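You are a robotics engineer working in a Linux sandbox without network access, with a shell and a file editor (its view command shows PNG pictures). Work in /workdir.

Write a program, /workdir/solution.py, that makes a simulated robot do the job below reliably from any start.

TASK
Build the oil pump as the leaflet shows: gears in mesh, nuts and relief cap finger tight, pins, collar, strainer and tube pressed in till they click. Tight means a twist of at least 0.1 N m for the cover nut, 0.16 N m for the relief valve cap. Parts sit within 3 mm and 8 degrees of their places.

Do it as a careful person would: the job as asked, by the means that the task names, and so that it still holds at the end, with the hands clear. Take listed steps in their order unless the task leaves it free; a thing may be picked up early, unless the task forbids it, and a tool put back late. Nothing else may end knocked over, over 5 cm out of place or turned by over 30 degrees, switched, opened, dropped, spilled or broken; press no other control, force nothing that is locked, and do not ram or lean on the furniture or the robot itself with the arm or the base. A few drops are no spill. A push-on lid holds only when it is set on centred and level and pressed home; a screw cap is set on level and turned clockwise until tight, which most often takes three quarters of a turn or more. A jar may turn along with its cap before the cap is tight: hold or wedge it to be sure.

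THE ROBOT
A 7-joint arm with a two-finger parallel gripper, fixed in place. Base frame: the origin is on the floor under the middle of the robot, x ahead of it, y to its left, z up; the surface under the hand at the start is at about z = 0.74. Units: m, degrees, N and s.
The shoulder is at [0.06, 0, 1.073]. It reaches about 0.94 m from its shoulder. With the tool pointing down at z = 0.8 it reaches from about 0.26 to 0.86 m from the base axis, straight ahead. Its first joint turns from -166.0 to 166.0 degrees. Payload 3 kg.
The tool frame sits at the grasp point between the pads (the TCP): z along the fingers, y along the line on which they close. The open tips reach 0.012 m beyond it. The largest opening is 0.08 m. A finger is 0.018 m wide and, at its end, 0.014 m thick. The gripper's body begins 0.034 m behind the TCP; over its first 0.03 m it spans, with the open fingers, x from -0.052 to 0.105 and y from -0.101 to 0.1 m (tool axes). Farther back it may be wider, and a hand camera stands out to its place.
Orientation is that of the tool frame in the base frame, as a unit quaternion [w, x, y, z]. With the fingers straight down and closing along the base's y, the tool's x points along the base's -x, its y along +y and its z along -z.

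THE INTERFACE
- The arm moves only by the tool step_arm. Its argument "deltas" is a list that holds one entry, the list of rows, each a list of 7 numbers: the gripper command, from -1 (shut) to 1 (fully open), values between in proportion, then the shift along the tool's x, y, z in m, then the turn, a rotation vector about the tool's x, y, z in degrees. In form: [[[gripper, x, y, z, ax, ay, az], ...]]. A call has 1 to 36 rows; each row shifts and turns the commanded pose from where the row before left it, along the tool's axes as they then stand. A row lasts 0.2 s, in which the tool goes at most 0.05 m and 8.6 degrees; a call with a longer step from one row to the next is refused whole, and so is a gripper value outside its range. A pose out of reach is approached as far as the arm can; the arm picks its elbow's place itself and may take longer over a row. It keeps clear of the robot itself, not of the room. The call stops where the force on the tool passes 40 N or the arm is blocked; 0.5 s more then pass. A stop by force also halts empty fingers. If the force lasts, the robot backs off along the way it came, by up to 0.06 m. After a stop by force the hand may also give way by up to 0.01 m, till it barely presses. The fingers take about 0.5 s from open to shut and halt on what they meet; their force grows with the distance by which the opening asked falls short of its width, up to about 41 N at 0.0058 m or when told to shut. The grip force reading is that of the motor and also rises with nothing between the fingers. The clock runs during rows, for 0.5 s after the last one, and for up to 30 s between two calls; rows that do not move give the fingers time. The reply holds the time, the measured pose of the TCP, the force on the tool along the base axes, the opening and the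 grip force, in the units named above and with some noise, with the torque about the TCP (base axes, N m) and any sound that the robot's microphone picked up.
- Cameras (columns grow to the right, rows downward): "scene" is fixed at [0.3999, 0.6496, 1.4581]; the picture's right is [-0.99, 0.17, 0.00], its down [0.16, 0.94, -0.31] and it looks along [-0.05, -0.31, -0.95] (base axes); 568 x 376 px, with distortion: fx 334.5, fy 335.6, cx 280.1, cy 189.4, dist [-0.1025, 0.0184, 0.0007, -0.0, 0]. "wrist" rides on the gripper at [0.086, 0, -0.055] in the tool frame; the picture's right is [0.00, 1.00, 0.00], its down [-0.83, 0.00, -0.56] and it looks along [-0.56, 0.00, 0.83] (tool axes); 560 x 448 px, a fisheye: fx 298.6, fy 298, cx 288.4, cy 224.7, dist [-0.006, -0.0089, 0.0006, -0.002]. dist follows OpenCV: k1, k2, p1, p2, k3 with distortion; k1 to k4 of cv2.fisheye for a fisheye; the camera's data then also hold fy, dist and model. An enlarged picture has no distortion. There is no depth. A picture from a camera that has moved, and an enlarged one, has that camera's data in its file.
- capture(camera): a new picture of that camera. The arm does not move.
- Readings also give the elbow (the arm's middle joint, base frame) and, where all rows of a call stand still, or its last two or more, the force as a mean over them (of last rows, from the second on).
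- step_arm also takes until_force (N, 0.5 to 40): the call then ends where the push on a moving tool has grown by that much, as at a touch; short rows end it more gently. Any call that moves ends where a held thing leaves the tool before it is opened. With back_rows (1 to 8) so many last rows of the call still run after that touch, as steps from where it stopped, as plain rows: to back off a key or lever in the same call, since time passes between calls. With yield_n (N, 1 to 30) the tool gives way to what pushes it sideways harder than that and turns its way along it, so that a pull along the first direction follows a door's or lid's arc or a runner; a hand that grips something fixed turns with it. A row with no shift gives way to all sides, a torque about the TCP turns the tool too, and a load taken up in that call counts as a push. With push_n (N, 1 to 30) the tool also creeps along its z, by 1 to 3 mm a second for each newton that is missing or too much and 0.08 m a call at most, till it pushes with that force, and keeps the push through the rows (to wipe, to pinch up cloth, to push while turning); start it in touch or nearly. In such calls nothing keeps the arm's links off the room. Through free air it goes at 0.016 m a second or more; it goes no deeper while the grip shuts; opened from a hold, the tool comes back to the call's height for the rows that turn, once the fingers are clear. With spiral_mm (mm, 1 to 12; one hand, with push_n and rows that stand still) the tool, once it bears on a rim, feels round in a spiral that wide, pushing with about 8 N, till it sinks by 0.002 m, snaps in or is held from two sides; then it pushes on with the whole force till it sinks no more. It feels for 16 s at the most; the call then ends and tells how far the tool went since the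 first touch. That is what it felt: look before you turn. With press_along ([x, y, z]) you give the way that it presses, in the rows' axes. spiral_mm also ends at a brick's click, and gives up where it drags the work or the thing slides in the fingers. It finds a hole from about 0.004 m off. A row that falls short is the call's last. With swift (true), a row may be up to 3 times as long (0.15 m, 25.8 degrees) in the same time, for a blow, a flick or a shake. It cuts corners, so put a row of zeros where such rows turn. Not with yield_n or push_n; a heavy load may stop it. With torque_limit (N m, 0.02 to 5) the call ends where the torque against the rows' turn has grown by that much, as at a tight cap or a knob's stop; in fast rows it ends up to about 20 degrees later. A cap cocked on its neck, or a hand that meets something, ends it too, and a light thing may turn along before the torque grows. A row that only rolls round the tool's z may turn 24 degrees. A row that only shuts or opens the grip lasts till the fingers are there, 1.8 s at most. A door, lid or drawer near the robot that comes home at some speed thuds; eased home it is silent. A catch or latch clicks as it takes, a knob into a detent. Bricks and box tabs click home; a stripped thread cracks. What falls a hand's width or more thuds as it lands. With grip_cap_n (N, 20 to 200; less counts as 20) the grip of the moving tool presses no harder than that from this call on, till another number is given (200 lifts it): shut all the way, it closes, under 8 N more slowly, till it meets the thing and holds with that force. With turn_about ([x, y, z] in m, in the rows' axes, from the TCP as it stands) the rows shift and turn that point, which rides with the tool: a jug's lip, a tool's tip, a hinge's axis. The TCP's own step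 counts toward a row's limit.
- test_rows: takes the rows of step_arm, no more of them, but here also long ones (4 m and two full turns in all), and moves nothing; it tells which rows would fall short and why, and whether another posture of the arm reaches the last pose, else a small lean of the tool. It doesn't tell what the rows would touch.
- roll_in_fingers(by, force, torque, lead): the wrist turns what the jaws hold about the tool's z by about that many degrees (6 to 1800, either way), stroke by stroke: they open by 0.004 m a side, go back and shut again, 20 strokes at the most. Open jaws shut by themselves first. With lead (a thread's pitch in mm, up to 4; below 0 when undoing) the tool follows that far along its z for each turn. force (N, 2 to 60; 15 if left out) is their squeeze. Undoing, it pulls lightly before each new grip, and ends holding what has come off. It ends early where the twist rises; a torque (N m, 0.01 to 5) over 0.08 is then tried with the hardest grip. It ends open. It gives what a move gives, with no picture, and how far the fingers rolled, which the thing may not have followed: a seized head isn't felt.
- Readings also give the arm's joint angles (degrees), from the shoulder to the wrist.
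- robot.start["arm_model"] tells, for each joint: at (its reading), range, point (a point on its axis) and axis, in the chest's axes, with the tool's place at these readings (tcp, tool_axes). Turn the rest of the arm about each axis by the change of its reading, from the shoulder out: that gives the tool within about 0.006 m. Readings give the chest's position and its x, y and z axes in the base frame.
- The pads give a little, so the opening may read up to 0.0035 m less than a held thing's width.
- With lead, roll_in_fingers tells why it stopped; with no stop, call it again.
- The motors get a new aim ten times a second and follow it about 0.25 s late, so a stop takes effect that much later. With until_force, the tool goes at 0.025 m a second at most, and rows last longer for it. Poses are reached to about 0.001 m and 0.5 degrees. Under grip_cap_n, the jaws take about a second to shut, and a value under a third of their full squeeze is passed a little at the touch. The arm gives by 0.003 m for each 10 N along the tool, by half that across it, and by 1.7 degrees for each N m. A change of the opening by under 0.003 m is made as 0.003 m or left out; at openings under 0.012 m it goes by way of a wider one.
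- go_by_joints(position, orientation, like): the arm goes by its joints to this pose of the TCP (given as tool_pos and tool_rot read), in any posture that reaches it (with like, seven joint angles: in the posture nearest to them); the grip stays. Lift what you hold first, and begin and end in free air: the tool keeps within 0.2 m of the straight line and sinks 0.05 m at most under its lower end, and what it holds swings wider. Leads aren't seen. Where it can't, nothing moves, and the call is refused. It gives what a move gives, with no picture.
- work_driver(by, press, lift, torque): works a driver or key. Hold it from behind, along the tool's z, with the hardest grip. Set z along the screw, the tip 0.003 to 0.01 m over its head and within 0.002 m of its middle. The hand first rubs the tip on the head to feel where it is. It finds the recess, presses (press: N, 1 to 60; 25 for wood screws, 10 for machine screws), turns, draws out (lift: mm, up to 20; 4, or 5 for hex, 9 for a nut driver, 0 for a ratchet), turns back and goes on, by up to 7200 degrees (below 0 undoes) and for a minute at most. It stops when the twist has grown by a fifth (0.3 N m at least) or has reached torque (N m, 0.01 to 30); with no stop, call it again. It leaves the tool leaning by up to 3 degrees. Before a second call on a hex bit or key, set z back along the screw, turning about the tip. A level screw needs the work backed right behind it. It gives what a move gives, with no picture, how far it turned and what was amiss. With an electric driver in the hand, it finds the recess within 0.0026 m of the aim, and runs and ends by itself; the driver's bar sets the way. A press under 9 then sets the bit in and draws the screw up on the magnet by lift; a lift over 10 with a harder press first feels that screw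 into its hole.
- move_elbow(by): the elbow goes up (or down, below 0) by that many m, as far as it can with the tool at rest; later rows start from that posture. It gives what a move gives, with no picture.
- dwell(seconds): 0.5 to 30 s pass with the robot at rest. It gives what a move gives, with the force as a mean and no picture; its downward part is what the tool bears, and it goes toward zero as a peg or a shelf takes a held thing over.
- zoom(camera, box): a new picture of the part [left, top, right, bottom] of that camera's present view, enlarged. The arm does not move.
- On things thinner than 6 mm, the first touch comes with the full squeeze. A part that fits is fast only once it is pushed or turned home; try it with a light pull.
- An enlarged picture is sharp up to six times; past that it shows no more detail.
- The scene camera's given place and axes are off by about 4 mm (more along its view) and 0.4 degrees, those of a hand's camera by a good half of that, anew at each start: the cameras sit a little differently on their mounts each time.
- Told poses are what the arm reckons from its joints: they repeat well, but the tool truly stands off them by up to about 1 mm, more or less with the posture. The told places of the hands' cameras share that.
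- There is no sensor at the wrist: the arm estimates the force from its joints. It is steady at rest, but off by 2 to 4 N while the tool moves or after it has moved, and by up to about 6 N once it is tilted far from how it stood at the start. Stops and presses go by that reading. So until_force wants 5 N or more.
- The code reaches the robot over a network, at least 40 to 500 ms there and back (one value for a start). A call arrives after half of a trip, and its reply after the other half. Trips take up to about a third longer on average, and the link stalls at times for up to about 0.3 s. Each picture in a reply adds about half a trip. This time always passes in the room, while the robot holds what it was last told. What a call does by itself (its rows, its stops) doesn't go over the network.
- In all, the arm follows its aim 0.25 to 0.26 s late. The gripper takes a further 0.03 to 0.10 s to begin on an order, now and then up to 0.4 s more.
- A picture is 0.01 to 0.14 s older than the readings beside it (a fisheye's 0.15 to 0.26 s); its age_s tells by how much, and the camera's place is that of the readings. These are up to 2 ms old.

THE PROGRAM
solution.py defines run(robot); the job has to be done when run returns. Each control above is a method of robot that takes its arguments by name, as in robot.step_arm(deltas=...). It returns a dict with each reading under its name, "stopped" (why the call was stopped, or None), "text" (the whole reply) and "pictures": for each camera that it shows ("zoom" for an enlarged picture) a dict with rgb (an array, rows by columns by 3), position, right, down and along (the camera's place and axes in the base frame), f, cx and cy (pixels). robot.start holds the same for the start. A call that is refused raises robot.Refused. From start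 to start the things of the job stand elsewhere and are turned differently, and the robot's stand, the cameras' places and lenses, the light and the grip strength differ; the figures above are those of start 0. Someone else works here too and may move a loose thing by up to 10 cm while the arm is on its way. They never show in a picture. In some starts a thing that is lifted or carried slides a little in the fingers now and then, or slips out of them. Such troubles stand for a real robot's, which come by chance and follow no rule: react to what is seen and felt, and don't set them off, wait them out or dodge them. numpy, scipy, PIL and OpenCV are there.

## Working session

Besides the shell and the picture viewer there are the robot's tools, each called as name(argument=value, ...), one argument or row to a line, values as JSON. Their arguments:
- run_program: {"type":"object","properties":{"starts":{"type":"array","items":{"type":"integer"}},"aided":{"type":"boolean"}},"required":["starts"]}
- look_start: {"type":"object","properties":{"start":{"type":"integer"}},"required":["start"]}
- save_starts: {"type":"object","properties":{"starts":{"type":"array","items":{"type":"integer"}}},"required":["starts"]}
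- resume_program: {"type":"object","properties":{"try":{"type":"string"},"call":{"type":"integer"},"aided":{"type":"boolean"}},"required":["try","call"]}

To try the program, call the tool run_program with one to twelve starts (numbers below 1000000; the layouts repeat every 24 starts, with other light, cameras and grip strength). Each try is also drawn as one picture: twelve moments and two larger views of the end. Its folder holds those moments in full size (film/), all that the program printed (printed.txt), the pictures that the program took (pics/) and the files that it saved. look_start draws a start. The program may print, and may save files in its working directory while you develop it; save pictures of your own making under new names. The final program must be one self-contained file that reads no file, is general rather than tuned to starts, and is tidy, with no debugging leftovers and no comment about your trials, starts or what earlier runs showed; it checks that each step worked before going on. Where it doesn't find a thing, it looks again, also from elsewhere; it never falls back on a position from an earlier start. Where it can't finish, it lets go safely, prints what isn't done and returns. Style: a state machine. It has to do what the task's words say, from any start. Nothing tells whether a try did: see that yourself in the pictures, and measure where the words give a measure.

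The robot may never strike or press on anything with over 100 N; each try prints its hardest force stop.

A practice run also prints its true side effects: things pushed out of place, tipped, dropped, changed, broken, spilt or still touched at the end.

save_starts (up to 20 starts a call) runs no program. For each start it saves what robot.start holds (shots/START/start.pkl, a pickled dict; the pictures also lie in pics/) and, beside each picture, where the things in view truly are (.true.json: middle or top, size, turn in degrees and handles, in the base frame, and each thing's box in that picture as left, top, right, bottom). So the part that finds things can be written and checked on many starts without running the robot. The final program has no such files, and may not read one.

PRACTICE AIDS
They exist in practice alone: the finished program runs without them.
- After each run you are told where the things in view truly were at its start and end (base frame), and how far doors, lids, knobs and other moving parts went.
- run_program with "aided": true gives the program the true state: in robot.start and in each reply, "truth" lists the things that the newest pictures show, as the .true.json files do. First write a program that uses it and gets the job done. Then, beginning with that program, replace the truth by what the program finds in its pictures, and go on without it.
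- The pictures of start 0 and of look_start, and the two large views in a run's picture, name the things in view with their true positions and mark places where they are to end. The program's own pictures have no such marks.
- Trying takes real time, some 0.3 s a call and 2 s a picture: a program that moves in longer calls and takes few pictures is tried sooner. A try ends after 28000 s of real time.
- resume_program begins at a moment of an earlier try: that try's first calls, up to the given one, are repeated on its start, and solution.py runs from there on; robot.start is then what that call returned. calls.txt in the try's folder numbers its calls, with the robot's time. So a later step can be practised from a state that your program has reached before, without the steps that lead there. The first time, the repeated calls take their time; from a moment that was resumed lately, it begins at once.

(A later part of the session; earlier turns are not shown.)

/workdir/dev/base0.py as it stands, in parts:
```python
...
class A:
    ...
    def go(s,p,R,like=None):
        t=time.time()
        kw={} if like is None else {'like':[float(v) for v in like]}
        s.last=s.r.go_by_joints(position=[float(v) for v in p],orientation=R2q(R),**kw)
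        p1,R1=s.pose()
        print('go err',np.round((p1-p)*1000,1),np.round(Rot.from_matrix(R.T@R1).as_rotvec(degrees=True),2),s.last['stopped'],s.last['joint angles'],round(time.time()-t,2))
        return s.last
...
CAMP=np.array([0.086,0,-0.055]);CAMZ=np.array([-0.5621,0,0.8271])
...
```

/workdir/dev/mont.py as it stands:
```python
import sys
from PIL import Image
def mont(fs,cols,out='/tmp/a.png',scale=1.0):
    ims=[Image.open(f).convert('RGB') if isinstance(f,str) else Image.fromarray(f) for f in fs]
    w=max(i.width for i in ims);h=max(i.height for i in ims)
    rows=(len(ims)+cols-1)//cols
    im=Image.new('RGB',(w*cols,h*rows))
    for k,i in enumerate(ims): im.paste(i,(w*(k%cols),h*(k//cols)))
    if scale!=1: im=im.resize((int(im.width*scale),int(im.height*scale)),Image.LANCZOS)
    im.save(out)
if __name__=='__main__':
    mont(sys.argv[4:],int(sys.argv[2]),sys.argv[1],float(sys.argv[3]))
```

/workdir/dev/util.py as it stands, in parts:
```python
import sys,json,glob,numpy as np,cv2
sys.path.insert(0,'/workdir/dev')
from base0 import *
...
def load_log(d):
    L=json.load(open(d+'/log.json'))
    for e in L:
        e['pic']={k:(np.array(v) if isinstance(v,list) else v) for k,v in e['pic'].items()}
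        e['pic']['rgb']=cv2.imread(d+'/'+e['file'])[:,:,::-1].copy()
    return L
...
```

View /tmp/a.png

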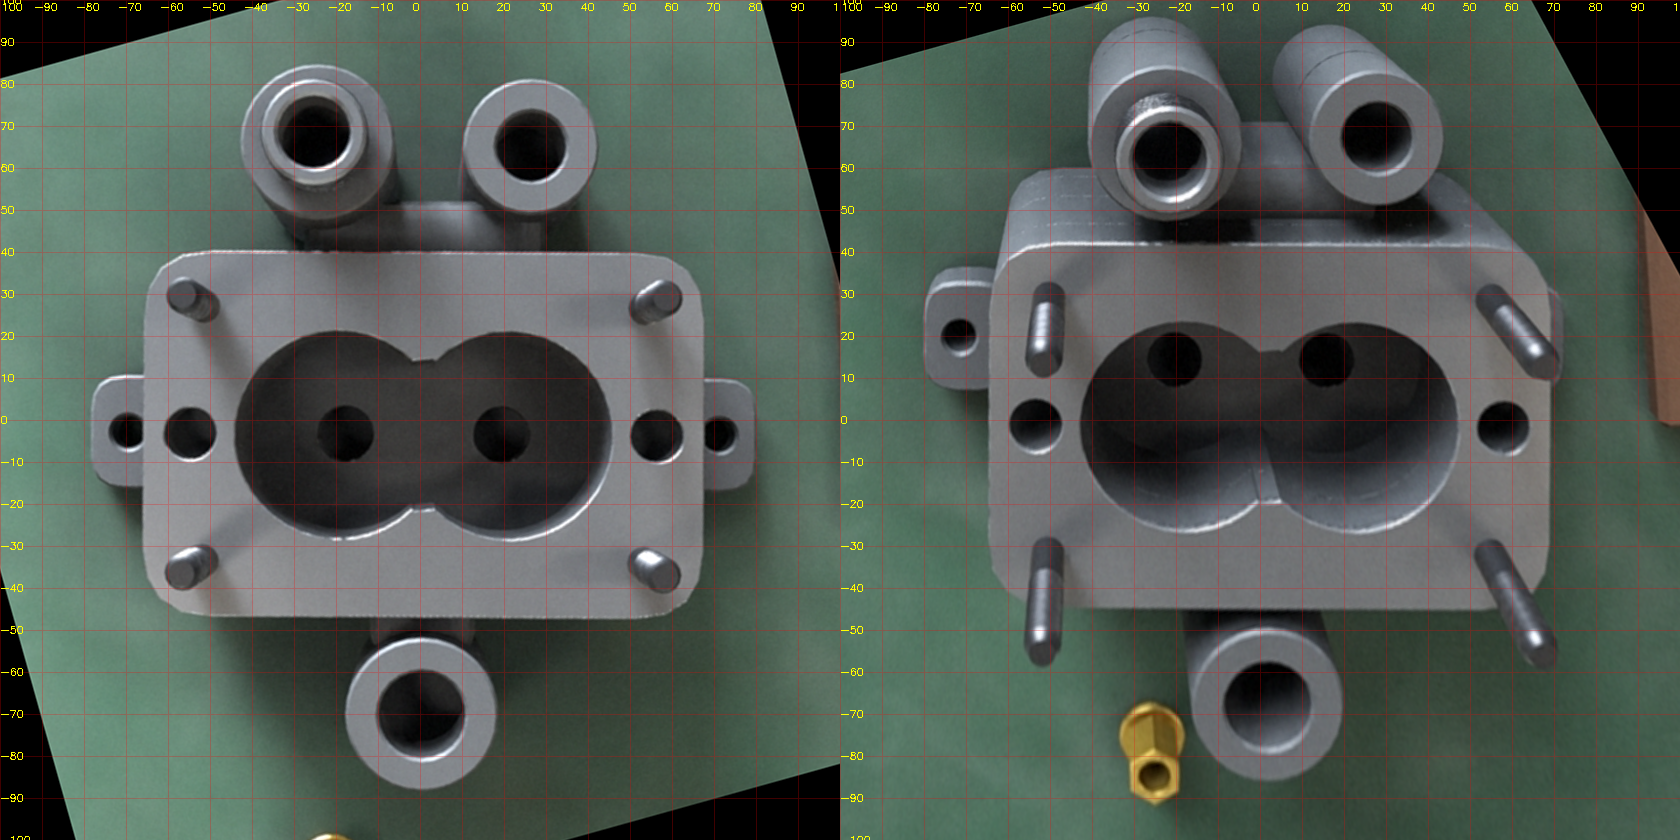

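```bash
mkdir -p /workdir/dev/src; cd /workdir/dev/src; cat > 00_head.py <<'EOF'
"""Builds the gear oil pump of the leaflet. Lengths are in mm, angles in degrees, forces in N."""
import itertools
from dataclasses import dataclass, field

import cv2
import numpy as np
from scipy.spatial.transform import Rotation

# ---------------------------------------------------------------- poses (4 x 4 matrices)

X, Y, Z = np.eye(3)


def unit(v):
    return v / np.maximum(np.linalg.norm(v, axis=-1, keepdims=True), 1e-12)


def pose(rotation=np.eye(3), position=(0, 0, 0)):
    T = np.eye(4)
    T[:3, :3], T[:3, 3] = rotation, position
    return T


def shift(x=0.0, y=0.0, z=0.0):
    return pose(position=(x, y, z))


def turn(axis, degrees):
    return pose(cv2.Rodrigues(np.radians(degrees) * np.asarray(axis, float))[0])


def inverse(T):
    return pose(T[:3, :3].T, -T[:3, :3].T @ T[:3, 3])


def apply(T, points):
    return np.asarray(points, float) @ T[:3, :3].T + T[:3, 3]


def rotation_vector(R):
    return Rotation.from_matrix(R[:3, :3]).as_rotvec(degrees=True)


def angle_between(a, b):
    return np.degrees(np.arctan2(np.linalg.norm(np.cross(a, b)), np.dot(a, b)))


def swing(a, b):
    """The smallest rotation that takes direction a to direction b."""
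    axis = np.cross(a, b)
    if np.linalg.norm(axis) < 1e-9:
        axis = np.cross(a, X if abs(a[0]) < 0.9 else Y)
    return turn(unit(axis), angle_between(a, b))


def about(point, rotation):
    return shift(*point) @ rotation @ shift(*-np.asarray(point))


def wrap(angle, period=360.0):
    return (angle + period / 2) % period - period / 2


def heading(v):
    return np.degrees(np.arctan2(v[1], v[0]))


def level(degrees):
    return np.array([np.cos(np.radians(degrees)), np.sin(np.radians(degrees)), 0.0])

EOF
cat > 10_shape.py <<'EOF'

# ---------------------------------------------------------------- shapes

@dataclass
class Solid:
    """An outline swept along z; the profile lists (outward offset, height) from the bottom up."""
    outline: np.ndarray
    outward: np.ndarray
    profile: list
    hole: bool = False

    def ring(self, offset):
        return self.outline + offset * self.outward

    def vertices(self):
        return np.stack([np.c_[self.ring(o), np.full(len(self.outline), z)] for o, z in self.profile])


def circle_points(degrees):
    return np.c_[np.cos(np.radians(degrees)), np.sin(np.radians(degrees))]


def lathe(profile, at=(0, 0), hole=False):
    sides = 48 if max(r for r, _ in profile) > 10 else 32
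    return Solid(np.tile(np.array(at, float), (sides, 1)), circle_points(np.arange(sides) * 360 / sides), profile, hole)


def rod(radius, bottom, top, at=(0, 0), chamfer=0.0):
    if not chamfer:
        return lathe([(radius, bottom), (radius, top)], at)
    return lathe([(radius - chamfer, bottom), (radius, bottom + chamfer),
                  (radius, top - chamfer), (radius - chamfer, top)], at)


def bore(radius, bottom, top, at=(0, 0)):
    return lathe([(radius, bottom), (radius, top)], at, hole=True)


def slab(length, width, corner, bottom, top, at=(0, 0)):
    centres = np.array([[1, 1], [-1, 1], [-1, -1], [1, -1]]) * [length / 2 - corner, width / 2 - corner] + at
    angles = np.concatenate([90 * k + np.linspace(0, 90, 7) for k in range(4)])
    return Solid(np.repeat(centres, 7, axis=0), circle_points(angles), [(corner, bottom), (corner, top)])


def prism(outline, bottom, top, hole=False):
    outline = np.array(outline, float)
    return Solid(outline, np.zeros_like(outline), [(0, bottom), (0, top)], hole)


def block(x0, x1, y0, y1, bottom, top, hole=False):
    return prism([(x0, y0), (x1, y0), (x1, y1), (x0, y1)], bottom, top, hole)


def hexagon(across_flats, bottom, top):
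    return prism(circle_points(30 + 60 * np.arange(6)) * across_flats / np.sqrt(3), bottom, top)


def toothed(teeth, flank, bottom, top):
    """A wheel with a tooth on +x; the flank lists (distance from the axis, half width) from root to tip."""
    tooth = np.array([(r, -w) for r, w in flank] + [(r, w) for r, w in flank[::-1]])
    return prism(np.vstack([tooth @ turn(Z, 360 / teeth * k)[:2, :2].T for k in range(teeth)]), bottom, top)


class Shape:
    """A rigid thing: its volume as voxels and its edges as sample points with both face normals."""

    def __init__(self, solids, spacing=1.5, voxel=0.5):
        corners = np.vstack([s.vertices().reshape(-1, 3) for s in solids if not s.hole])
        self.solids, self.corners, self.voxel = solids, corners, voxel
        self.low, self.high = corners.min(0), corners.max(0)
        self.centre = (self.low + self.high) / 2
        self.radius = np.linalg.norm(corners - self.centre, axis=1).max()
        self._fill_voxels()
        points, tangents, first, second = map(np.vstack, zip(*(self._edge_samples(s, spacing) for s in solids)))
        outward = unit(first + second)
        real = ~self.contains(points + 1.6 * voxel * outward) & self.contains(points - 1.6 * voxel * outward)
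        self.points, self.tangents, self.outward = points[real], tangents[real], outward[real]
        self.first, self.second = first[real], second[real]
        self.sharp = np.sum(self.first * self.second, axis=1) < np.cos(np.radians(35))

    def _fill_voxels(self):
        self.origin = self.low - 2 * self.voxel
        size = np.ceil((self.high - self.origin) / self.voxel).astype(int) + 3
        self.grid = np.zeros(size[::-1], np.uint8)
        heights = self.origin[2] + self.voxel * (np.arange(size[2]) + 0.5)
        for solid in self.solids:
            offsets, levels = np.array(solid.profile, float).T
            for k in np.flatnonzero((heights > levels[0]) & (heights < levels[-1])):
                ring = (solid.ring(np.interp(heights[k], levels, offsets)) - self.origin[:2]) / self.voxel - 0.5
                cv2.fillPoly(self.grid[k], [np.round(ring * 16).astype(np.int32)], int(not solid.hole), shift=4)

    @staticmethod
    def _edge_samples(solid, spacing):
        V = solid.vertices()
        ahead = np.roll(V, -1, axis=1)
        walls = unit(np.cross(ahead[:-1] - V[1:], ahead[1:] - V[:-1])) * (-1 if solid.hole else 1)
        caps = np.broadcast_to(Z, V[:1].shape)
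        faces = np.concatenate([-caps, walls, caps])
        rings = (V, ahead, faces[:-1], faces[1:])
        meridians = (V[:-1], V[1:], np.roll(walls, 1, axis=1), walls)
        start, end, first, second = (np.vstack([a.reshape(-1, 3), b.reshape(-1, 3)]) for a, b in zip(rings, meridians))
        length = np.linalg.norm(end - start, axis=1)
        total = np.cumsum(length)
        along = np.arange(spacing / 2, total[-1], spacing)
        k = np.searchsorted(total, along)
        tangent = unit(end[k] - start[k])
        return end[k] - tangent * (total[k] - along)[:, None], tangent, first[k], second[k]

    def contains(self, points):
        index = np.clip(((points - self.origin) / self.voxel).astype(int), 0, np.array(self.grid.shape[::-1]) - 1)
        return self.grid[index[..., 2], index[..., 1], index[..., 0]] > 0

    def hides(self, points, eye):
        """Which of the points the shape hides from the eye; all in the shape's own frame."""
        rays = eye - points
        rays[np.abs(rays) < 1e-9] = 1e-9
        a, b = (self.low - points) / rays, (self.high - points) / rays
        enter = np.maximum(np.minimum(a, b).max(1), 0)
        leave = np.minimum(np.maximum(a, b).min(1), 1)
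        crossing = np.flatnonzero(leave > enter)
        steps = enter[crossing, None] + (leave - enter)[crossing, None] * np.linspace(0.1, 1, 28) ** 2
        hidden = np.zeros(len(points), bool)
        hidden[crossing] = self.contains(points[crossing, None] + steps[..., None] * rays[crossing, None]).any(1)
        return hidden

    def visible_edges(self, eye):
        """Indices of the creases and outline points that show from the eye."""
        rays = eye - self.points
        a, b = np.einsum('ij,ij->i', rays, self.first) > 0, np.einsum('ij,ij->i', rays, self.second) > 0
        index = np.flatnonzero((a != b) | (a & self.sharp))
        index = index[~self.hides(self.points[index] + 1.6 * self.voxel * self.outward[index], eye)]
        return index, (a != b)[index]

    def skin(self, spacing):
        """Points on the surface, about that far apart."""
        z, y, x = np.nonzero(self.grid)
        solid = self.grid
        inner = (solid[z - 1, y, x] & solid[z + 1, y, x] & solid[z, y - 1, x] & solid[z, y + 1, x]
                 & solid[z, y, x - 1] & solid[z, y, x + 1])
        points = self.origin + self.voxel * (np.c_[x, y, z][inner == 0] + 0.5)
        cells = np.floor((points - self.centre) / spacing).astype(int)
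        order = np.argsort(-np.linalg.norm(points - self.centre, axis=1))
        _, first = np.unique(cells[order] @ [1, 1000, 1000000], return_index=True)
        return points[order[first]]

EOF
cat > 30_view.py <<'EOF'

# ---------------------------------------------------------------- pictures and edge fitting

@dataclass
class Camera:
    """The wrist camera's told mount on the tool and the correction that calibration finds for it."""
    mount: np.ndarray
    correction: np.ndarray = field(default_factory=lambda: np.eye(4))


def told_camera_pose(picture):
    axes = np.column_stack([picture['right'], picture['down'], picture['along']])
    return pose(Rotation.from_matrix(axes).as_matrix(), 1000 * np.asarray(picture['position']))


class View:
    """An enlarged (distortion-free) wrist picture."""

    def __init__(self, picture, camera, opening=80.0):
        self.camera, self.opening = camera, opening
        self.told = told_camera_pose(picture)
        self.tool = self.told @ inverse(camera.mount)
        self.f, self.centre = picture['f'], np.array([picture['cx'], picture['cy']])
        self.rgb = picture['rgb']
        self.size = np.array(self.rgb.shape[1::-1])
        self.logs = np.log(cv2.GaussianBlur(self.rgb.astype(np.float32), (0, 0), 0.8) + 25)

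    @property
    def pose(self):
        return self.told @ self.camera.correction

    @property
    def eye(self):
        return self.pose[:3, 3]

    def project(self, points):
        local = apply(inverse(self.pose), points)
        return self.centre + self.f * local[..., :2] / np.maximum(local[..., 2:], 1.0)

    def on_plane(self, pixels, height):
        rays = np.c_[(np.atleast_2d(pixels) - self.centre) / self.f, np.ones(len(np.atleast_2d(pixels)))]
        rays = rays @ self.pose[:3, :3].T
        return self.eye + rays * ((height - self.eye[2]) / np.minimum(rays[:, 2], -1e-3))[:, None]

    def inside(self, pixels, margin=3):
        return np.all((pixels >= margin) & (pixels < self.size - margin), axis=-1)

    def sample(self, image, pixels):
        pixels = pixels.astype(np.float32)
        return cv2.remap(image, pixels[..., 0], pixels[..., 1], cv2.INTER_LINEAR, borderMode=cv2.BORDER_REPLICATE)


@dataclass
class Edges:
    """Edge points of a shape in one view, each with the picture's edge found next to it."""
    view: View
    index: np.ndarray
    points: np.ndarray
    normals: np.ndarray
    found: np.ndarray
    weight: np.ndarray
    outline: np.ndarray
    offset: np.ndarray


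def find_edges(shape, T, view, reach, occluders=(), most=700):
    """Looks, within reach (mm) across each visible edge of the shape at pose T, for an edge in the picture."""
    eye = view.eye
    index, outline = shape.visible_edges(apply(inverse(T), eye))
    points = apply(T, shape.points[index])
    pixels = view.project(points)
    along = view.project(points + 0.1 * shape.tangents[index] @ T[:3, :3].T) - pixels
    scale = view.f / np.maximum((points - eye) @ view.pose[:3, 2], 1.0)
    keep = np.flatnonzero(view.inside(pixels) & (np.linalg.norm(along, axis=1) > 0.03 * scale))
    if len(keep) > most:
        keep = keep[np.linspace(0, len(keep) - 1, most).astype(int)]
    for other, U in occluders:
        back = inverse(U)
        keep = keep[~other.hides(apply(back, points[keep] + unit(eye - points[keep])), apply(back, eye))]
    if len(keep) < 8:
        return None
    index, outline, pixels, scale, along = index[keep], outline[keep], pixels[keep], scale[keep], unit(along[keep])
    normals = along[:, ::-1] * [1, -1]

    span = max(reach * np.median(scale), 2.0)
    steps = np.arange(-np.ceil(span) - 2, np.ceil(span) + 3)
    line = pixels[:, None] + steps[None, :, None] * normals[:, None]
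    ahead, behind = (view.sample(view.logs, line + side * along[:, None]) for side in (1.5, -1.5))
    profile = (ahead + behind) / 2
    across = edge_contrast(profile[:, 2:] - profile[:, :-2])
    strength = np.maximum(across - 0.7 * edge_contrast(ahead - behind)[:, 1:-1], 0)
    left, middle, right = across[:, :-2], across[:, 1:-1], across[:, 2:]
    clarity = strength[:, 1:-1] / (strength[:, 1:-1] + 0.08)
    merit = clarity * ((middle >= left) & (middle > right)) * np.exp(-0.5 * (steps[2:-2] / (0.7 * span)) ** 2)
    best = (np.arange(len(merit)), merit.argmax(1))
    bend = np.minimum(left[best] - 2 * middle[best] + right[best], -1e-6)
    offset = steps[2:-2][best[1]] + np.clip(0.5 * (left[best] - right[best]) / bend, -0.5, 0.5)
    weight = np.where(merit[best] > 0, np.clip((clarity[best] - 0.15) / 0.5, 0, 1), 0)
    return Edges(view, index, shape.points[index], normals, pixels + offset[:, None] * normals, weight, outline,
                 offset / scale)


def edge_contrast(difference):
    """The size of a step in log colour; a change of hue counts more than one of brightness."""
    brightness = difference.mean(-1)
    return np.sqrt(brightness ** 2 + 3 * np.sum((difference - brightness[..., None]) ** 2, axis=-1))


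def edge_equations(edges, T, pivot):
    """Residuals in mm and their derivatives by the thing's motion about the pivot and by the camera's own."""
    view = edges.view
    C = view.pose
    world = apply(T, edges.points)
    local = apply(inverse(C), world)
    flat = local[:, :2] / local[:, 2:]
    residual = np.sum((view.centre + view.f * flat - edges.found) * edges.normals, axis=1) * local[:, 2] / view.f
    slope = np.c_[edges.normals, -np.sum(flat * edges.normals, axis=1)]
    slope_world = slope @ C[:3, :3].T
    by_thing = np.c_[slope_world, np.radians(np.cross(world - pivot, slope_world))]
    by_camera = -np.c_[slope, np.radians(np.cross(local, slope))]
    return residual, by_thing, by_camera


def motion(step):
    return pose(cv2.Rodrigues(np.radians(step[3:6]))[0], step[:3])


def robust_weights(edges, residual, reach):
    return edges.weight * np.where(edges.outline, 1.0, 0.6) / (1 + (residual / (0.3 * reach)) ** 2) ** 2


FREE = (30, 30, 30, 60, 60, 60)
RESTING = (30, 30, 0.001, 0.001, 0.001, 60)


def fit(shape, T, views, reaches=(3, 2, 1.2, 0.7, 0.5), freedom=FREE, axes=np.eye(3), occluders=lambda view: ()):
    """Moves the shape from pose T onto the pictures' edges.

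    freedom tells how far it may go along and about the given axes (mm, degrees).
    """
    basis = np.kron(np.eye(2), axes)
    stiffness = basis @ np.diag(1 / np.array(freedom, float) ** 2) @ basis.T
    moved = np.zeros(6)
    for reach in reaches:
        sets = [e for e in (find_edges(shape, T, view, reach, occluders(view)) for view in views) if e]
        for _ in range(3):
            pivot = apply(T, shape.centre)
            H, g = stiffness.copy(), stiffness @ moved
            for edges in sets:
                residual, J, _ = edge_equations(edges, T, pivot)
                w = robust_weights(edges, residual, reach) / (0.3 + 0.3 * reach) ** 2
                H += J.T @ (w[:, None] * J)
                g += J.T @ (w * residual)
            step = -np.linalg.solve(H + np.diag([0.5, 0.5, 0.5, 0.02, 0.02, 0.02]), g)
            moved += step
            T = about(pivot, motion(step)) @ T
    return T


def edge_support(shape, T, views, occluders=lambda view: ()):
    """The share of the shape's visible edges that the pictures bear out, 0 to 1."""
    shares = []
    for view in views:
        tolerance = max(0.45, 1.1 * np.linalg.norm(apply(T, shape.centre) - view.eye) / view.f)
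        edges = find_edges(shape, T, view, 1.5 * tolerance, occluders(view))
        if edges:
            hit = edges.weight * np.exp(-0.5 * (edges.offset / tolerance) ** 4)
            shares.append(np.average(hit, weights=np.where(edges.outline, 1.0, 0.4)))
    return float(np.mean(shares)) if shares else 0.0

EOF
cat > /workdir/dev/mfit.py <<'EOF'
"""offline fitting of model dimensions"""
import sys,glob;sys.path.insert(0,'/workdir/dev')
from util import *
_rect=rect
for f in ('00_head','10_shape','30_view'): exec(open(f'/workdir/dev/src/{f}.py').read())
MOUNT=pose(np.column_stack([Y,np.cross(CAMZ,Y),CAMZ]),1000*CAMP)
def draw(shape,T,view,occ=(),im=None,k=1.0,col=(255,0,0)):
    if im is None: im=cv2.resize(view.rgb,None,fx=k,fy=k,interpolation=cv2.INTER_CUBIC)
    e=find_edges(shape,T,view,0.6,occ,most=4000)
    if e is None: return im
    for u,o in zip(view.project(apply(T,e.points)),e.outline):
        u=(u+.5)*k-.5
        cv2.circle(im,(int(round(u[0]*8)),int(round(u[1]*8))),6,col if o else (255,255,0),-1,cv2.LINE_AA,3)
    return im
def nearest_motion(S0,S1,pts):
    """move of edge sample pts when solids S0 become S1 (same topology)"""
    A0=np.vstack([np.concatenate([s.vertices().reshape(-1,3)]) for s in S0]);A1=np.vstack([s.vertices().reshape(-1,3) for s in S1])
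    return A0,A1
def segs(S):
    a=[];b=[]
    for s in S:
        V=s.vertices();ah=np.roll(V,-1,axis=1)
        a+=[V.reshape(-1,3),V[:-1].reshape(-1,3)];b+=[ah.reshape(-1,3),V[1:].reshape(-1,3)]
    return np.vstack(a),np.vstack(b)
def locate(S,pts):
    a,b=segs(S);d=b-a;K=[];F=[]
    for c in range(0,len(pts),200):
        p=pts[c:c+200,None]
        t=np.clip(np.sum((p-a)*d,-1)/np.maximum(np.sum(d*d,-1),1e-9),0,1)
        k=np.linalg.norm(a+t[...,None]*d-p,axis=-1).argmin(1);K+=list(k);F+=list(t[np.arange(len(k)),k])
    return np.array(K),np.array(F)
def mfit(build,par,T,views,cam=None,reaches=(2,1.5,1,0.7,0.5,0.5),freedom=FREE,sig=1.5,fixed=(),spacing=1.0,per_view=0.3,occ=lambda v:()):
    names=[n for n in par if n not in fixed];par=dict(par);p0=dict(par);n=len(names);nv=len(views)
    moved=np.zeros(6)
    for reach in reaches:
        S=build(**par);shape=Shape(S,spacing);pivot=apply(T,shape.centre)
        N=12+n+3*nv;H=np.zeros((N,N));g=np.zeros(N);a0,b0=segs(S);D=[]
        for nm in names:
            a1,b1=segs(build(**{**par,nm:par[nm]+0.01}));D.append(((a1-a0)/0.01,(b1-b0)/0.01))
        rms=[]
        for iv,v in enumerate(views):
            e=find_edges(shape,T,v,reach,occ(v),most=1500)
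            if e is None: continue
            r,Jt,Jc=edge_equations(e,T,pivot);K,F=locate(S,e.points);sl=Jt[:,:3]@T[:3,:3]
            J=np.zeros((len(r),N));J[:,:6]=Jt;J[:,6:12]=Jc;J[:,12+n+3*iv:15+n+3*iv]=-Jt[:,:3]
            for i,(da,db) in enumerate(D): J[:,12+i]=np.sum(sl*(da[K]*(1-F[:,None])+db[K]*F[:,None]),1)
            w=robust_weights(e,r,reach)/0.5**2;H+=J.T@(w[:,None]*J);g+=J.T@(w*r);rms.append(np.sqrt(np.sum(w*r*r)/w.sum()))
        pr=np.r_[1/np.array(freedom,float)**2,([1/3**2]*3+[1/.3**2]*3) if cam else [1e9]*6,[1/sig**2]*n,[1/per_view**2]*(3*nv)]
        cur=np.r_[moved,np.zeros(6),[par[k]-p0[k] for k in names],np.concatenate([getattr(v,'dt',np.zeros(3)) for v in views])]
        st=-np.linalg.solve(H+np.diag(pr),g+pr*cur)
        T=about(pivot,motion(st[:6]))@T;moved+=st[:6]
        if cam: cam.correction=cam.correction@motion(st[6:12])
        for i,k in enumerate(names): par[k]+=st[12+i]
        for iv,v in enumerate(views):
            d=st[12+n+3*iv:15+n+3*iv];v.told=shift(*d)@v.told;v.dt=getattr(v,'dt',np.zeros(3))+d
    print('rms',np.round(rms,2));print({k:round(float(v),2) for k,v in par.items()})
    return par,T,Shape(build(**par),spacing)
EOF
cat > /workdir/dev/m_body.py <<'EOF'
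from mfit import *
L=load_log('/workdir/runs/006_start1');cam=Camera(MOUNT)
views=[View(e['pic'],cam) for e in L if e['name']=='body']
def body(l=132,w=86,c=14,h=43,dx=55,dr=6.2,sx=52,sy=30,sr=4,sh=69,gx=20,gr=24.6,fl=17,jr=7.2,rx=-24,ry=66,rr=18,rh=46,nr=11.5,nh=56,br=8.3,ox=26,oy=66,orr=16,oh=40,ob=8.2,ix=0,iy=-66,ir=18,ih=40,ib=10.2,lx=88,lw=30,lh=10,lhx=78,lr=4.5,wy=17.5):
    S=[slab(l,w,c,0,h),slab(2*lx,lw,7,0,lh),bore(lr,0,lh,(lhx,0)),bore(lr,0,lh,(-lhx,0))]
    for s in (1,-1):
        S+=[bore(dr,h-13,h,(s*dx,0)),bore(gr,fl,h,(s*gx,0)),bore(jr,3,fl,(s*gx,0))]
    S+=[block(-5,5,-wy,wy,fl,h,True)]
    S+=[lathe([(sr,h),(sr,sh-1.2),(sr-1.2,sh)],(a*sx,b*sy)) for a in (1,-1) for b in (1,-1)]
    S+=[rod(rr,0,rh,(rx,ry)),rod(nr,rh,nh,(rx,ry)),bore(br,12,nh,(rx,ry)),rod(orr,0,oh,(ox,oy)),bore(ob,oh-16,oh,(ox,oy)),rod(ir,0,ih,(ix,iy)),bore(ib,ih-16,ih,(ix,iy))]
    return S
import inspect
par={k:float(v.default) for k,v in inspect.signature(body).parameters.items()}
T=shift(412,535,740)@turn(Z,131)
sh=Shape(body(**par))
T=fit(sh,T,views,(4,3,2),RESTING)
_,T,_=mfit(body,par,T,views,cam,reaches=(4,3,3,2,2,1.5),sig=0.05,freedom=(30,30,30,.3,.3,10))
par,T,sh=mfit(body,par,T,views,cam,reaches=(3,3,2,2,1.5,1.5,1,1,0.7,0.7,0.5),sig=3,freedom=(30,30,30,.3,.3,10))
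print(T.round(4),heading(T[:3,0]));print(cam.correction[:3,3].round(2),rotation_vector(cam.correction).round(3))
print(np.round([v.dt for v in views],2))
np.save('/tmp/corr.npy',cam.correction)
mont([draw(sh,T,views[i],k=1.5) for i in (1,7)],2)
EOF
cd /workdir/dev; time python3 m_body.py
```

```text
rms [0.2  0.32 0.33 0.23 0.19 0.22 0.2  0.33 0.2  0.42]
{'l': 131.9, 'w': 86.12, 'c': 14.05, 'h': 43.12, 'dx': 54.95, 'dr': 6.01, 'sx': 51.86, 'sy': 30.0, 'sr': 3.86, 'sh': 68.87, 'gx': 19.94, 'gr': 24.3, 'fl': 17.05, 'jr': 7.11, 'rx': -24.24, 'ry': 66.3, 'rr': 18.05, 'rh': 46.03, 'nr': 11.46, 'nh': 55.99, 'br': 8.26, 'ox': 25.88, 'oy': 66.31, 'orr': 16.07, 'oh': 40.02, 'ob': 8.16, 'ix': 0.01, 'iy': -66.04, 'ir': 18.04, 'ih': 40.01, 'ib': 10.16, 'lx': 87.78, 'lw': 29.93, 'lh': 9.92, 'lhx': 78.0, 'lr': 4.49, 'wy': 17.49}Traceback (most recent call last):
  File "/workdir/dev/m_body.py", line 18, in <module>
    par,T,sh=mfit(body,par,T,views,cam,reaches=(3,3,2,2,1.5,1.5,1,1,0.7,0.7,0.5),sig=3,freedom=(30,30,30,.3,.3,10))
             ~~~~^^^^^^^^^^^^^^^^^^^^^^^^^^^^^^^^^^^^^^^^^^^^^^^^^^^^^^^^^^^^^^^^^^^^^^^^^^^^^^^^^^^^^^^^^^^^^^^^^^
  File "/workdir/dev/mfit.py", line 39, in mfit
    a1,b1=segs(build(**{**par,nm:par[nm]+0.01}));D.append(((a1-a0)/0.01,(b1-b0)/0.01))
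                                                            ~~^~~
ValueError: operands could not be broadcast together with shapes (2596,3) (2548,3) 

real	0m28.264s
user	0m42.043s
sys	0m0.674s
```

View /tmp/a.png

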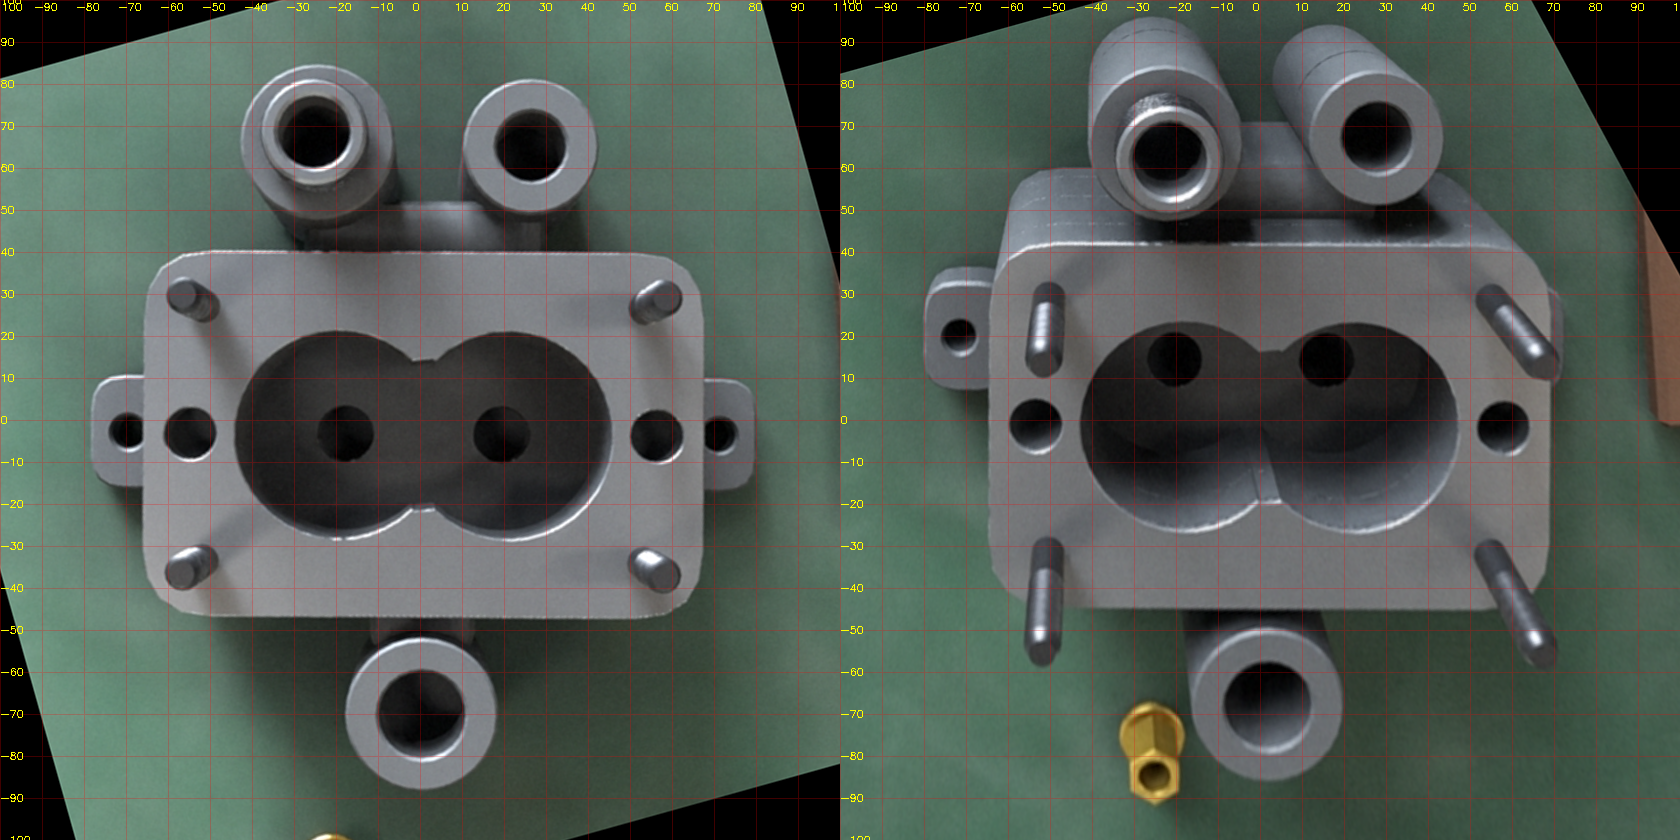

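```bash
cd /workdir/dev; python3 - <<'EOF'
s=open('src/10_shape.py').read()
s=s.replace('''    sides = 48 if max(r for r, _ in profile) > 10 else 32
    return Solid(np.tile(np.array(at, float), (sides, 1)), circle_points(np.arange(sides) * 360 / sides), profile, hole)''','''    return Solid(np.tile(np.array(at, float), (48, 1)), circle_points(np.arange(48) * 7.5), profile, hole)''')
open('src/10_shape.py','w').write(s)
s=open('mfit.py').read()
s=s.replace('''import sys,glob;''','''import os;os.environ['OPENBLAS_NUM_THREADS']='1'
import sys,glob;''')
s=s.replace('''    a,b=segs(S);d=b-a;K=[];F=[]
    for c in range(0,len(pts),200):
        p=pts[c:c+200,None]
        t=np.clip(np.sum((p-a)*d,-1)/np.maximum(np.sum(d*d,-1),1e-9),0,1)
        k=np.linalg.norm(a+t[...,None]*d-p,axis=-1).argmin(1);K+=list(k);F+=list(t[np.arange(len(k)),k])
    return np.array(K),np.array(F)''','''    a,b=segs(S);d=b-a;dd=np.maximum(np.sum(d*d,-1),1e-9)
    pd=pts@d.T-np.sum(a*d,1);t=np.clip(pd/dd,0,1)
    k=(np.sum(a*a,1)-2*pts@a.T-2*t*pd+t*t*dd).argmin(1)
    return k,t[np.arange(len(k)),k]''')
open('mfit.py','w').write(s)
EOF
time python3 m_body.py
```

```text
rms [0.21 0.33 0.32 0.23 0.19 0.22 0.21 0.33 0.2  0.42]
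{'l': 131.89, 'w': 86.11, 'c': 14.05, 'h': 43.12, 'dx': 54.95, 'dr': 6.0, 'sx': 51.86, 'sy': 30.0, 'sr': 3.86, 'sh': 68.87, 'gx': 19.94, 'gr': 24.3, 'fl': 17.05, 'jr': 7.1, 'rx': -24.25, 'ry': 66.3, 'rr': 18.05, 'rh': 46.03, 'nr': 11.46, 'nh': 55.99, 'br': 8.26, 'ox': 25.88, 'oy': 66.31, 'orr': 16.07, 'oh': 40.02, 'ob': 8.16, 'ix': 0.01, 'iy': -66.04, 'ir': 18.04, 'ih': 40.01, 'ib': 10.16, 'lx': 87.78, 'lw': 29.94, 'lh': 9.92, 'lhx': 78.0, 'lr': 4.48, 'wy': 17.49}
rms [0.07 0.07 0.07 0.08 0.07 0.07 0.08 0.08 0.08 0.08]
{'l': 131.28, 'w': 85.97, 'c': 14.42, 'h': 43.06, 'dx': 54.62, 'dr': 5.83, 'sx': 51.61, 'sy': 29.81, 'sr': 3.84, 'sh': 68.07, 'gx': 19.88, 'gr': 24.11, 'fl': 17.99, 'jr': 6.99, 'rx': -24.88, 'ry': 67.59, 'rr': 17.93, 'rh': 46.87, 'nr': 11.69, 'nh': 56.69, 'br': 7.86, 'ox': 24.74, 'oy': 67.71, 'orr': 15.83, 'oh': 43.03, 'ob': 7.98, 'ix': -0.02, 'iy': -65.36, 'ir': 17.88, 'ih': 42.74, 'ib': 10.0, 'lx': 87.22, 'lw': 29.17, 'lh': 7.78, 'lhx': 77.63, 'lr': 4.19, 'wy': 17.32}
[[-6.527000e-01 -7.577000e-01 -9.000000e-04  4.131271e+02]
 [ 7.577000e-01 -6.527000e-01 -7.000000e-04  5.358158e+02]
 [-0.000000e+00 -1.200000e-03  1.000000e+00  7.412072e+02]
 [ 0.000000e+00  0.000000e+00  0.000000e+00  1.000000e+00]] 130.74224157106218
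[-1.82 -0.19  3.6 ] [-0.081 -0.063 -0.073]
[[ 0.14  0.07  0.21]
 [ 0.06  0.08  0.02]
 [-0.05 -0.05 -0.  ]
 [ 0.05 -0.01 -0.16]
 [ 0.13 -0.13 -0.06]
 [-0.09  0.36  0.06]
 [-0.15 -0.17 -0.08]
 [ 0.2  -0.28  0.17]
 [-0.16 -0.02 -0.07]
 [-0.13  0.15 -0.08]]
real	0m12.024s
user	0m9.311s
sys	0m2.707s
```

View /tmp/a.png

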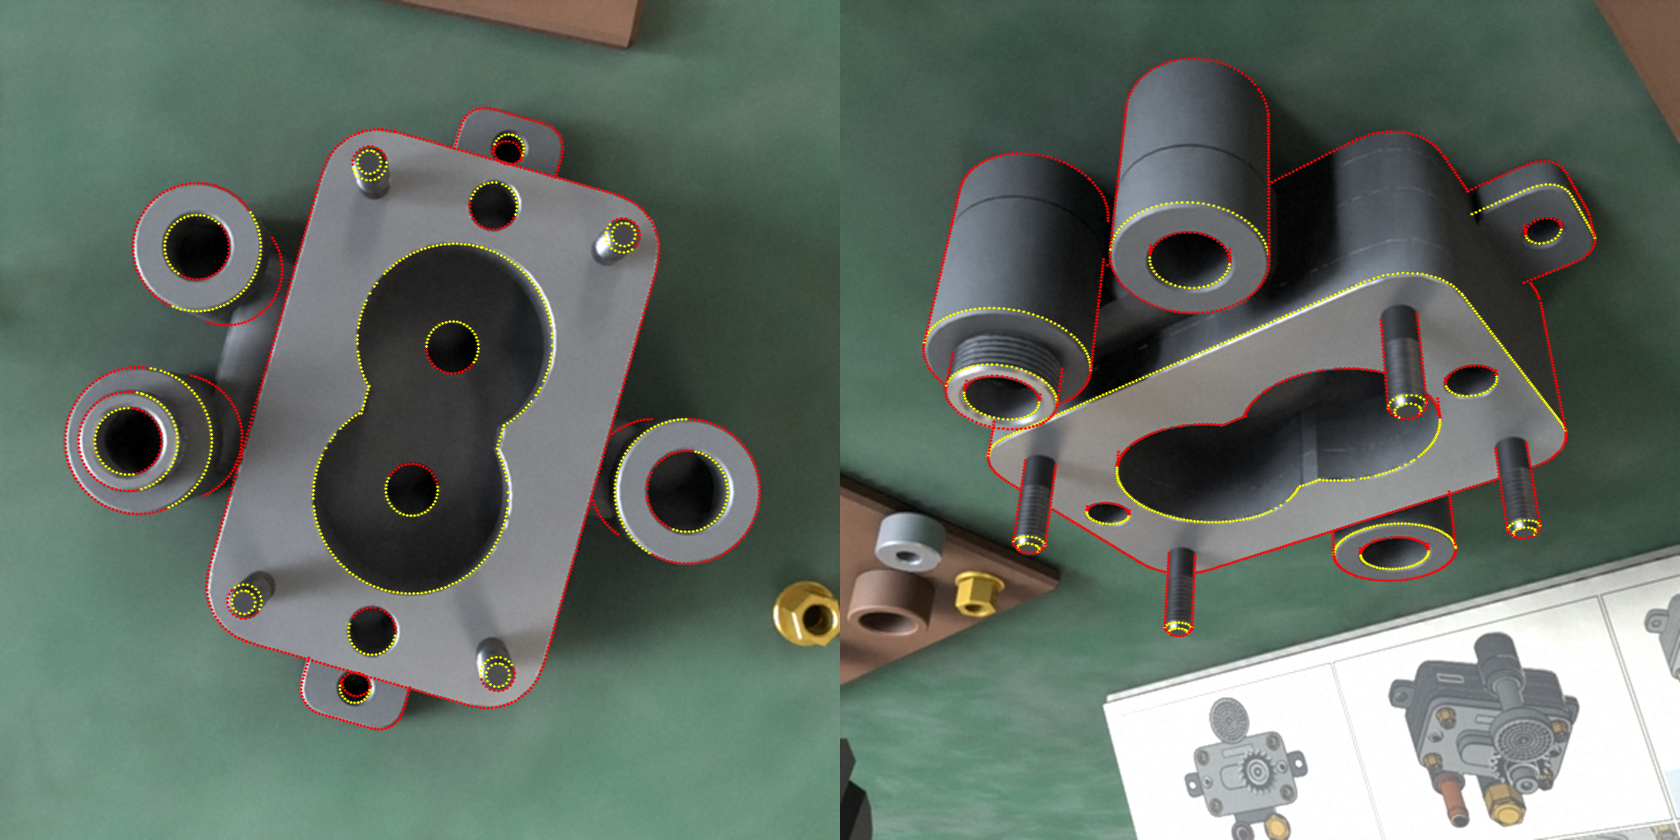

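```bash
cd /workdir/dev; sed -i 's/rx=-24,ry=66,rr=18,rh=46,nr=11.5,nh=56,br=8.3,ox=26,oy=66,orr=16,oh=40,ob=8.2,ix=0,iy=-66,ir=18,ih=40/rx=-25,ry=68,rr=18,rh=47,nr=11.8,nh=57,br=8,ox=25,oy=68,orr=16,oh=43,ob=8,ix=0,iy=-66,ir=18,ih=43/; s/lh=10/lh=8/; s/fl=17/fl=18/; s/sig=3,/sig=3,fixed=("dx","sx","sy","gx","rx","ry","ox","oy","ix","iy"),/' m_body.py; python3 m_body.py | tail -19 | head -9
cat > m_rect.py <<'EOF'
from mfit import *
L=load_log('/workdir/runs/006_start1');cam=Camera(MOUNT,np.load('/tmp/corr.npy'))
V={int(e['file'][-6:-4]):View(e['pic'],cam) for e in L}
TR={}
for e in L:
    for t in e['truth']: TR[(t['name'],tuple(t['centre']))]=t
def R(i,o,ex,ey,xr,yr,res,step=5):
    return _rect(L[i]['pic'],np.array(o)/1000,np.array(ex),np.array(ey),xr,yr,res,step,project=lambda P:V[i].project(P*1000))
def side(i,o,xr,yr,res,step=5):
    d=V[i].eye-o;d[2]=0;d=unit(d)
    return R(i,o,np.cross(Z,d),Z,xr,yr,res,step)
if __name__=='__main__':
    for t in TR.values():
        if t['name'] in('outlet tube','pickup strainer'):print(t)
    ims=[R(10,[92,525,765],level(-40),level(50),(-27,27),(-27,27),10),R(24,[578,286,754],level(-166),level(-76),(-29,29),(-29,29),9.5),
     side(13,np.array([289,815,740.]),(-30,30),(0,95),6),
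     R(45,[692,161,760],level(55),level(145),(-47,47),(-32,32),6),
     R(49,[425,300,752],X,Y,(-50,30),(-40,40),7),
     R(16,[532,187,752],level(-48),level(42),(-70,70),(-50,50),4,10)]
    mont(ims,3)
EOF
python3 m_rect.py
```

```text
rms [0.14 0.17 0.18 0.14 0.15 0.16 0.16 0.15 0.16 0.45]
{'l': 132.05, 'w': 86.23, 'c': 14.04, 'h': 43.24, 'dx': 54.99, 'dr': 5.96, 'sx': 51.95, 'sy': 30.01, 'sr': 3.87, 'sh': 68.86, 'gx': 19.98, 'gr': 24.31, 'fl': 18.0, 'jr': 7.08, 'rx': -25.03, 'ry': 68.03, 'rr': 18.03, 'rh': 47.0, 'nr': 11.77, 'nh': 56.99, 'br': 7.96, 'ox': 24.94, 'oy': 68.11, 'orr': 15.97, 'oh': 43.07, 'ob': 8.01, 'ix': -0.02, 'iy': -65.88, 'ir': 17.98, 'ih': 42.96, 'ib': 10.1, 'lx': 87.85, 'lw': 29.89, 'lh': 7.92, 'lhx': 78.04, 'lr': 4.4, 'wy': 17.49}
rms [0.07 0.08 0.07 0.08 0.08 0.08 0.08 0.07 0.08 0.08]
{'l': 132.17, 'w': 86.55, 'c': 14.5, 'h': 43.38, 'dx': 55.0, 'dr': 5.87, 'sx': 52.0, 'sy': 30.0, 'sr': 3.87, 'sh': 68.53, 'gx': 20.0, 'gr': 24.27, 'fl': 18.1, 'jr': 7.02, 'rx': -25.0, 'ry': 68.0, 'rr': 18.07, 'rh': 47.2, 'nr': 11.79, 'nh': 57.09, 'br': 7.91, 'ox': 25.0, 'oy': 68.0, 'orr': 16.06, 'oh': 43.27, 'ob': 7.97, 'ix': 0.0, 'iy': -66.0, 'ir': 18.0, 'ih': 42.96, 'ib': 10.07, 'lx': 87.8, 'lw': 29.47, 'lh': 7.85, 'lhx': 78.17, 'lr': 4.2, 'wy': 17.46}
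[[-6.523000e-01 -7.580000e-01 -6.000000e-04  4.131049e+02]
 [ 7.580000e-01 -6.523000e-01 -7.000000e-04  5.357892e+02]
 [ 2.000000e-04 -9.000000e-04  1.000000e+00  7.409428e+02]
 [ 0.000000e+00  0.000000e+00  0.000000e+00  1.000000e+00]] 130.71426512718187
[-1.66 -0.11  1.67] [-0.06  -0.099 -0.037]
{'name': 'pickup strainer', 'centre': [0.692, 0.161, 0.76], 'size': [0.056, 0.056, 0.083], 'yaw': 55.0, 'tilt': 76, 'foot_top_z': [0.722, 0.797]}Traceback (most recent call last):
  File "/workdir/dev/m_rect.py", line 15, in <module>
    ims=[R(10,[92,525,765],level(-40),level(50),(-27,27),(-27,27),10),R(24,[578,286,754],level(-166),level(-76),(-29,29),(-29,29),9.5),
         ~^^^^^^^^^^^^^^^^^^^^^^^^^^^^^^^^^^^^^^^^^^^^^^^^^^^^^^^^^^^
  File "/workdir/dev/m_rect.py", line 8, in R
    return _rect(L[i]['pic'],np.array(o)/1000,np.array(ex),np.array(ey),xr,yr,res,step,project=lambda P:V[i].project(P*1000))
           ^^^^^
NameError: name '_rect' is not defined. Did you mean: 'rect'?
```

View /tmp/a.png

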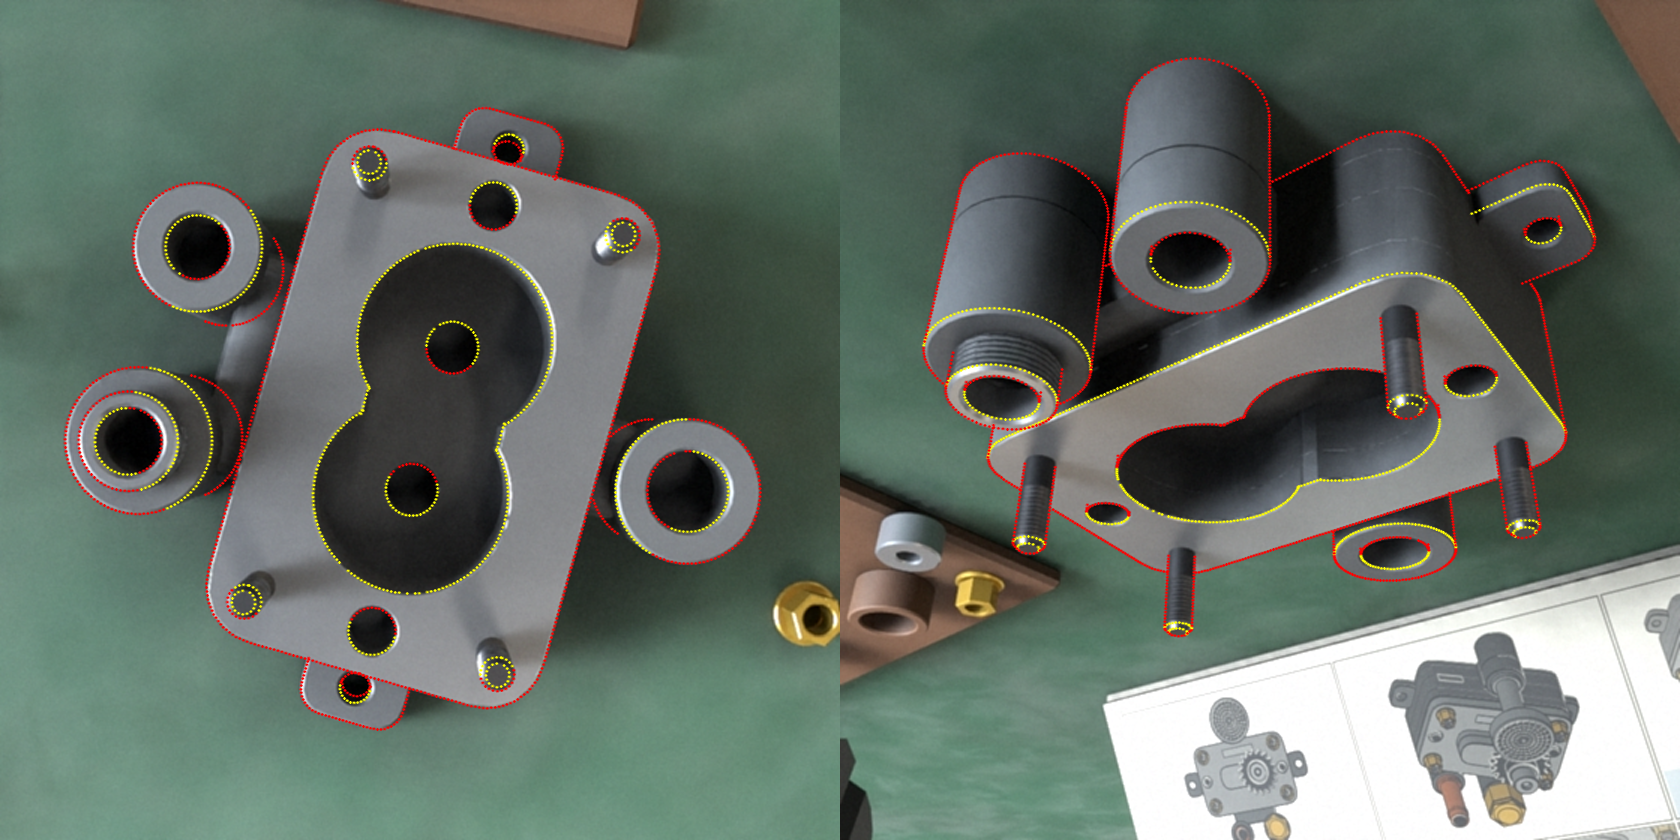

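```bash
cd /workdir/dev; sed -i 's/_rect(/rect(/' m_rect.py; sed -i '/^_rect=rect/d' mfit.py; python3 m_rect.py
```

```text
{'name': 'pickup strainer', 'centre': [0.692, 0.161, 0.76], 'size': [0.056, 0.056, 0.083], 'yaw': 55.0, 'tilt': 76, 'foot_top_z': [0.722, 0.797]}
```

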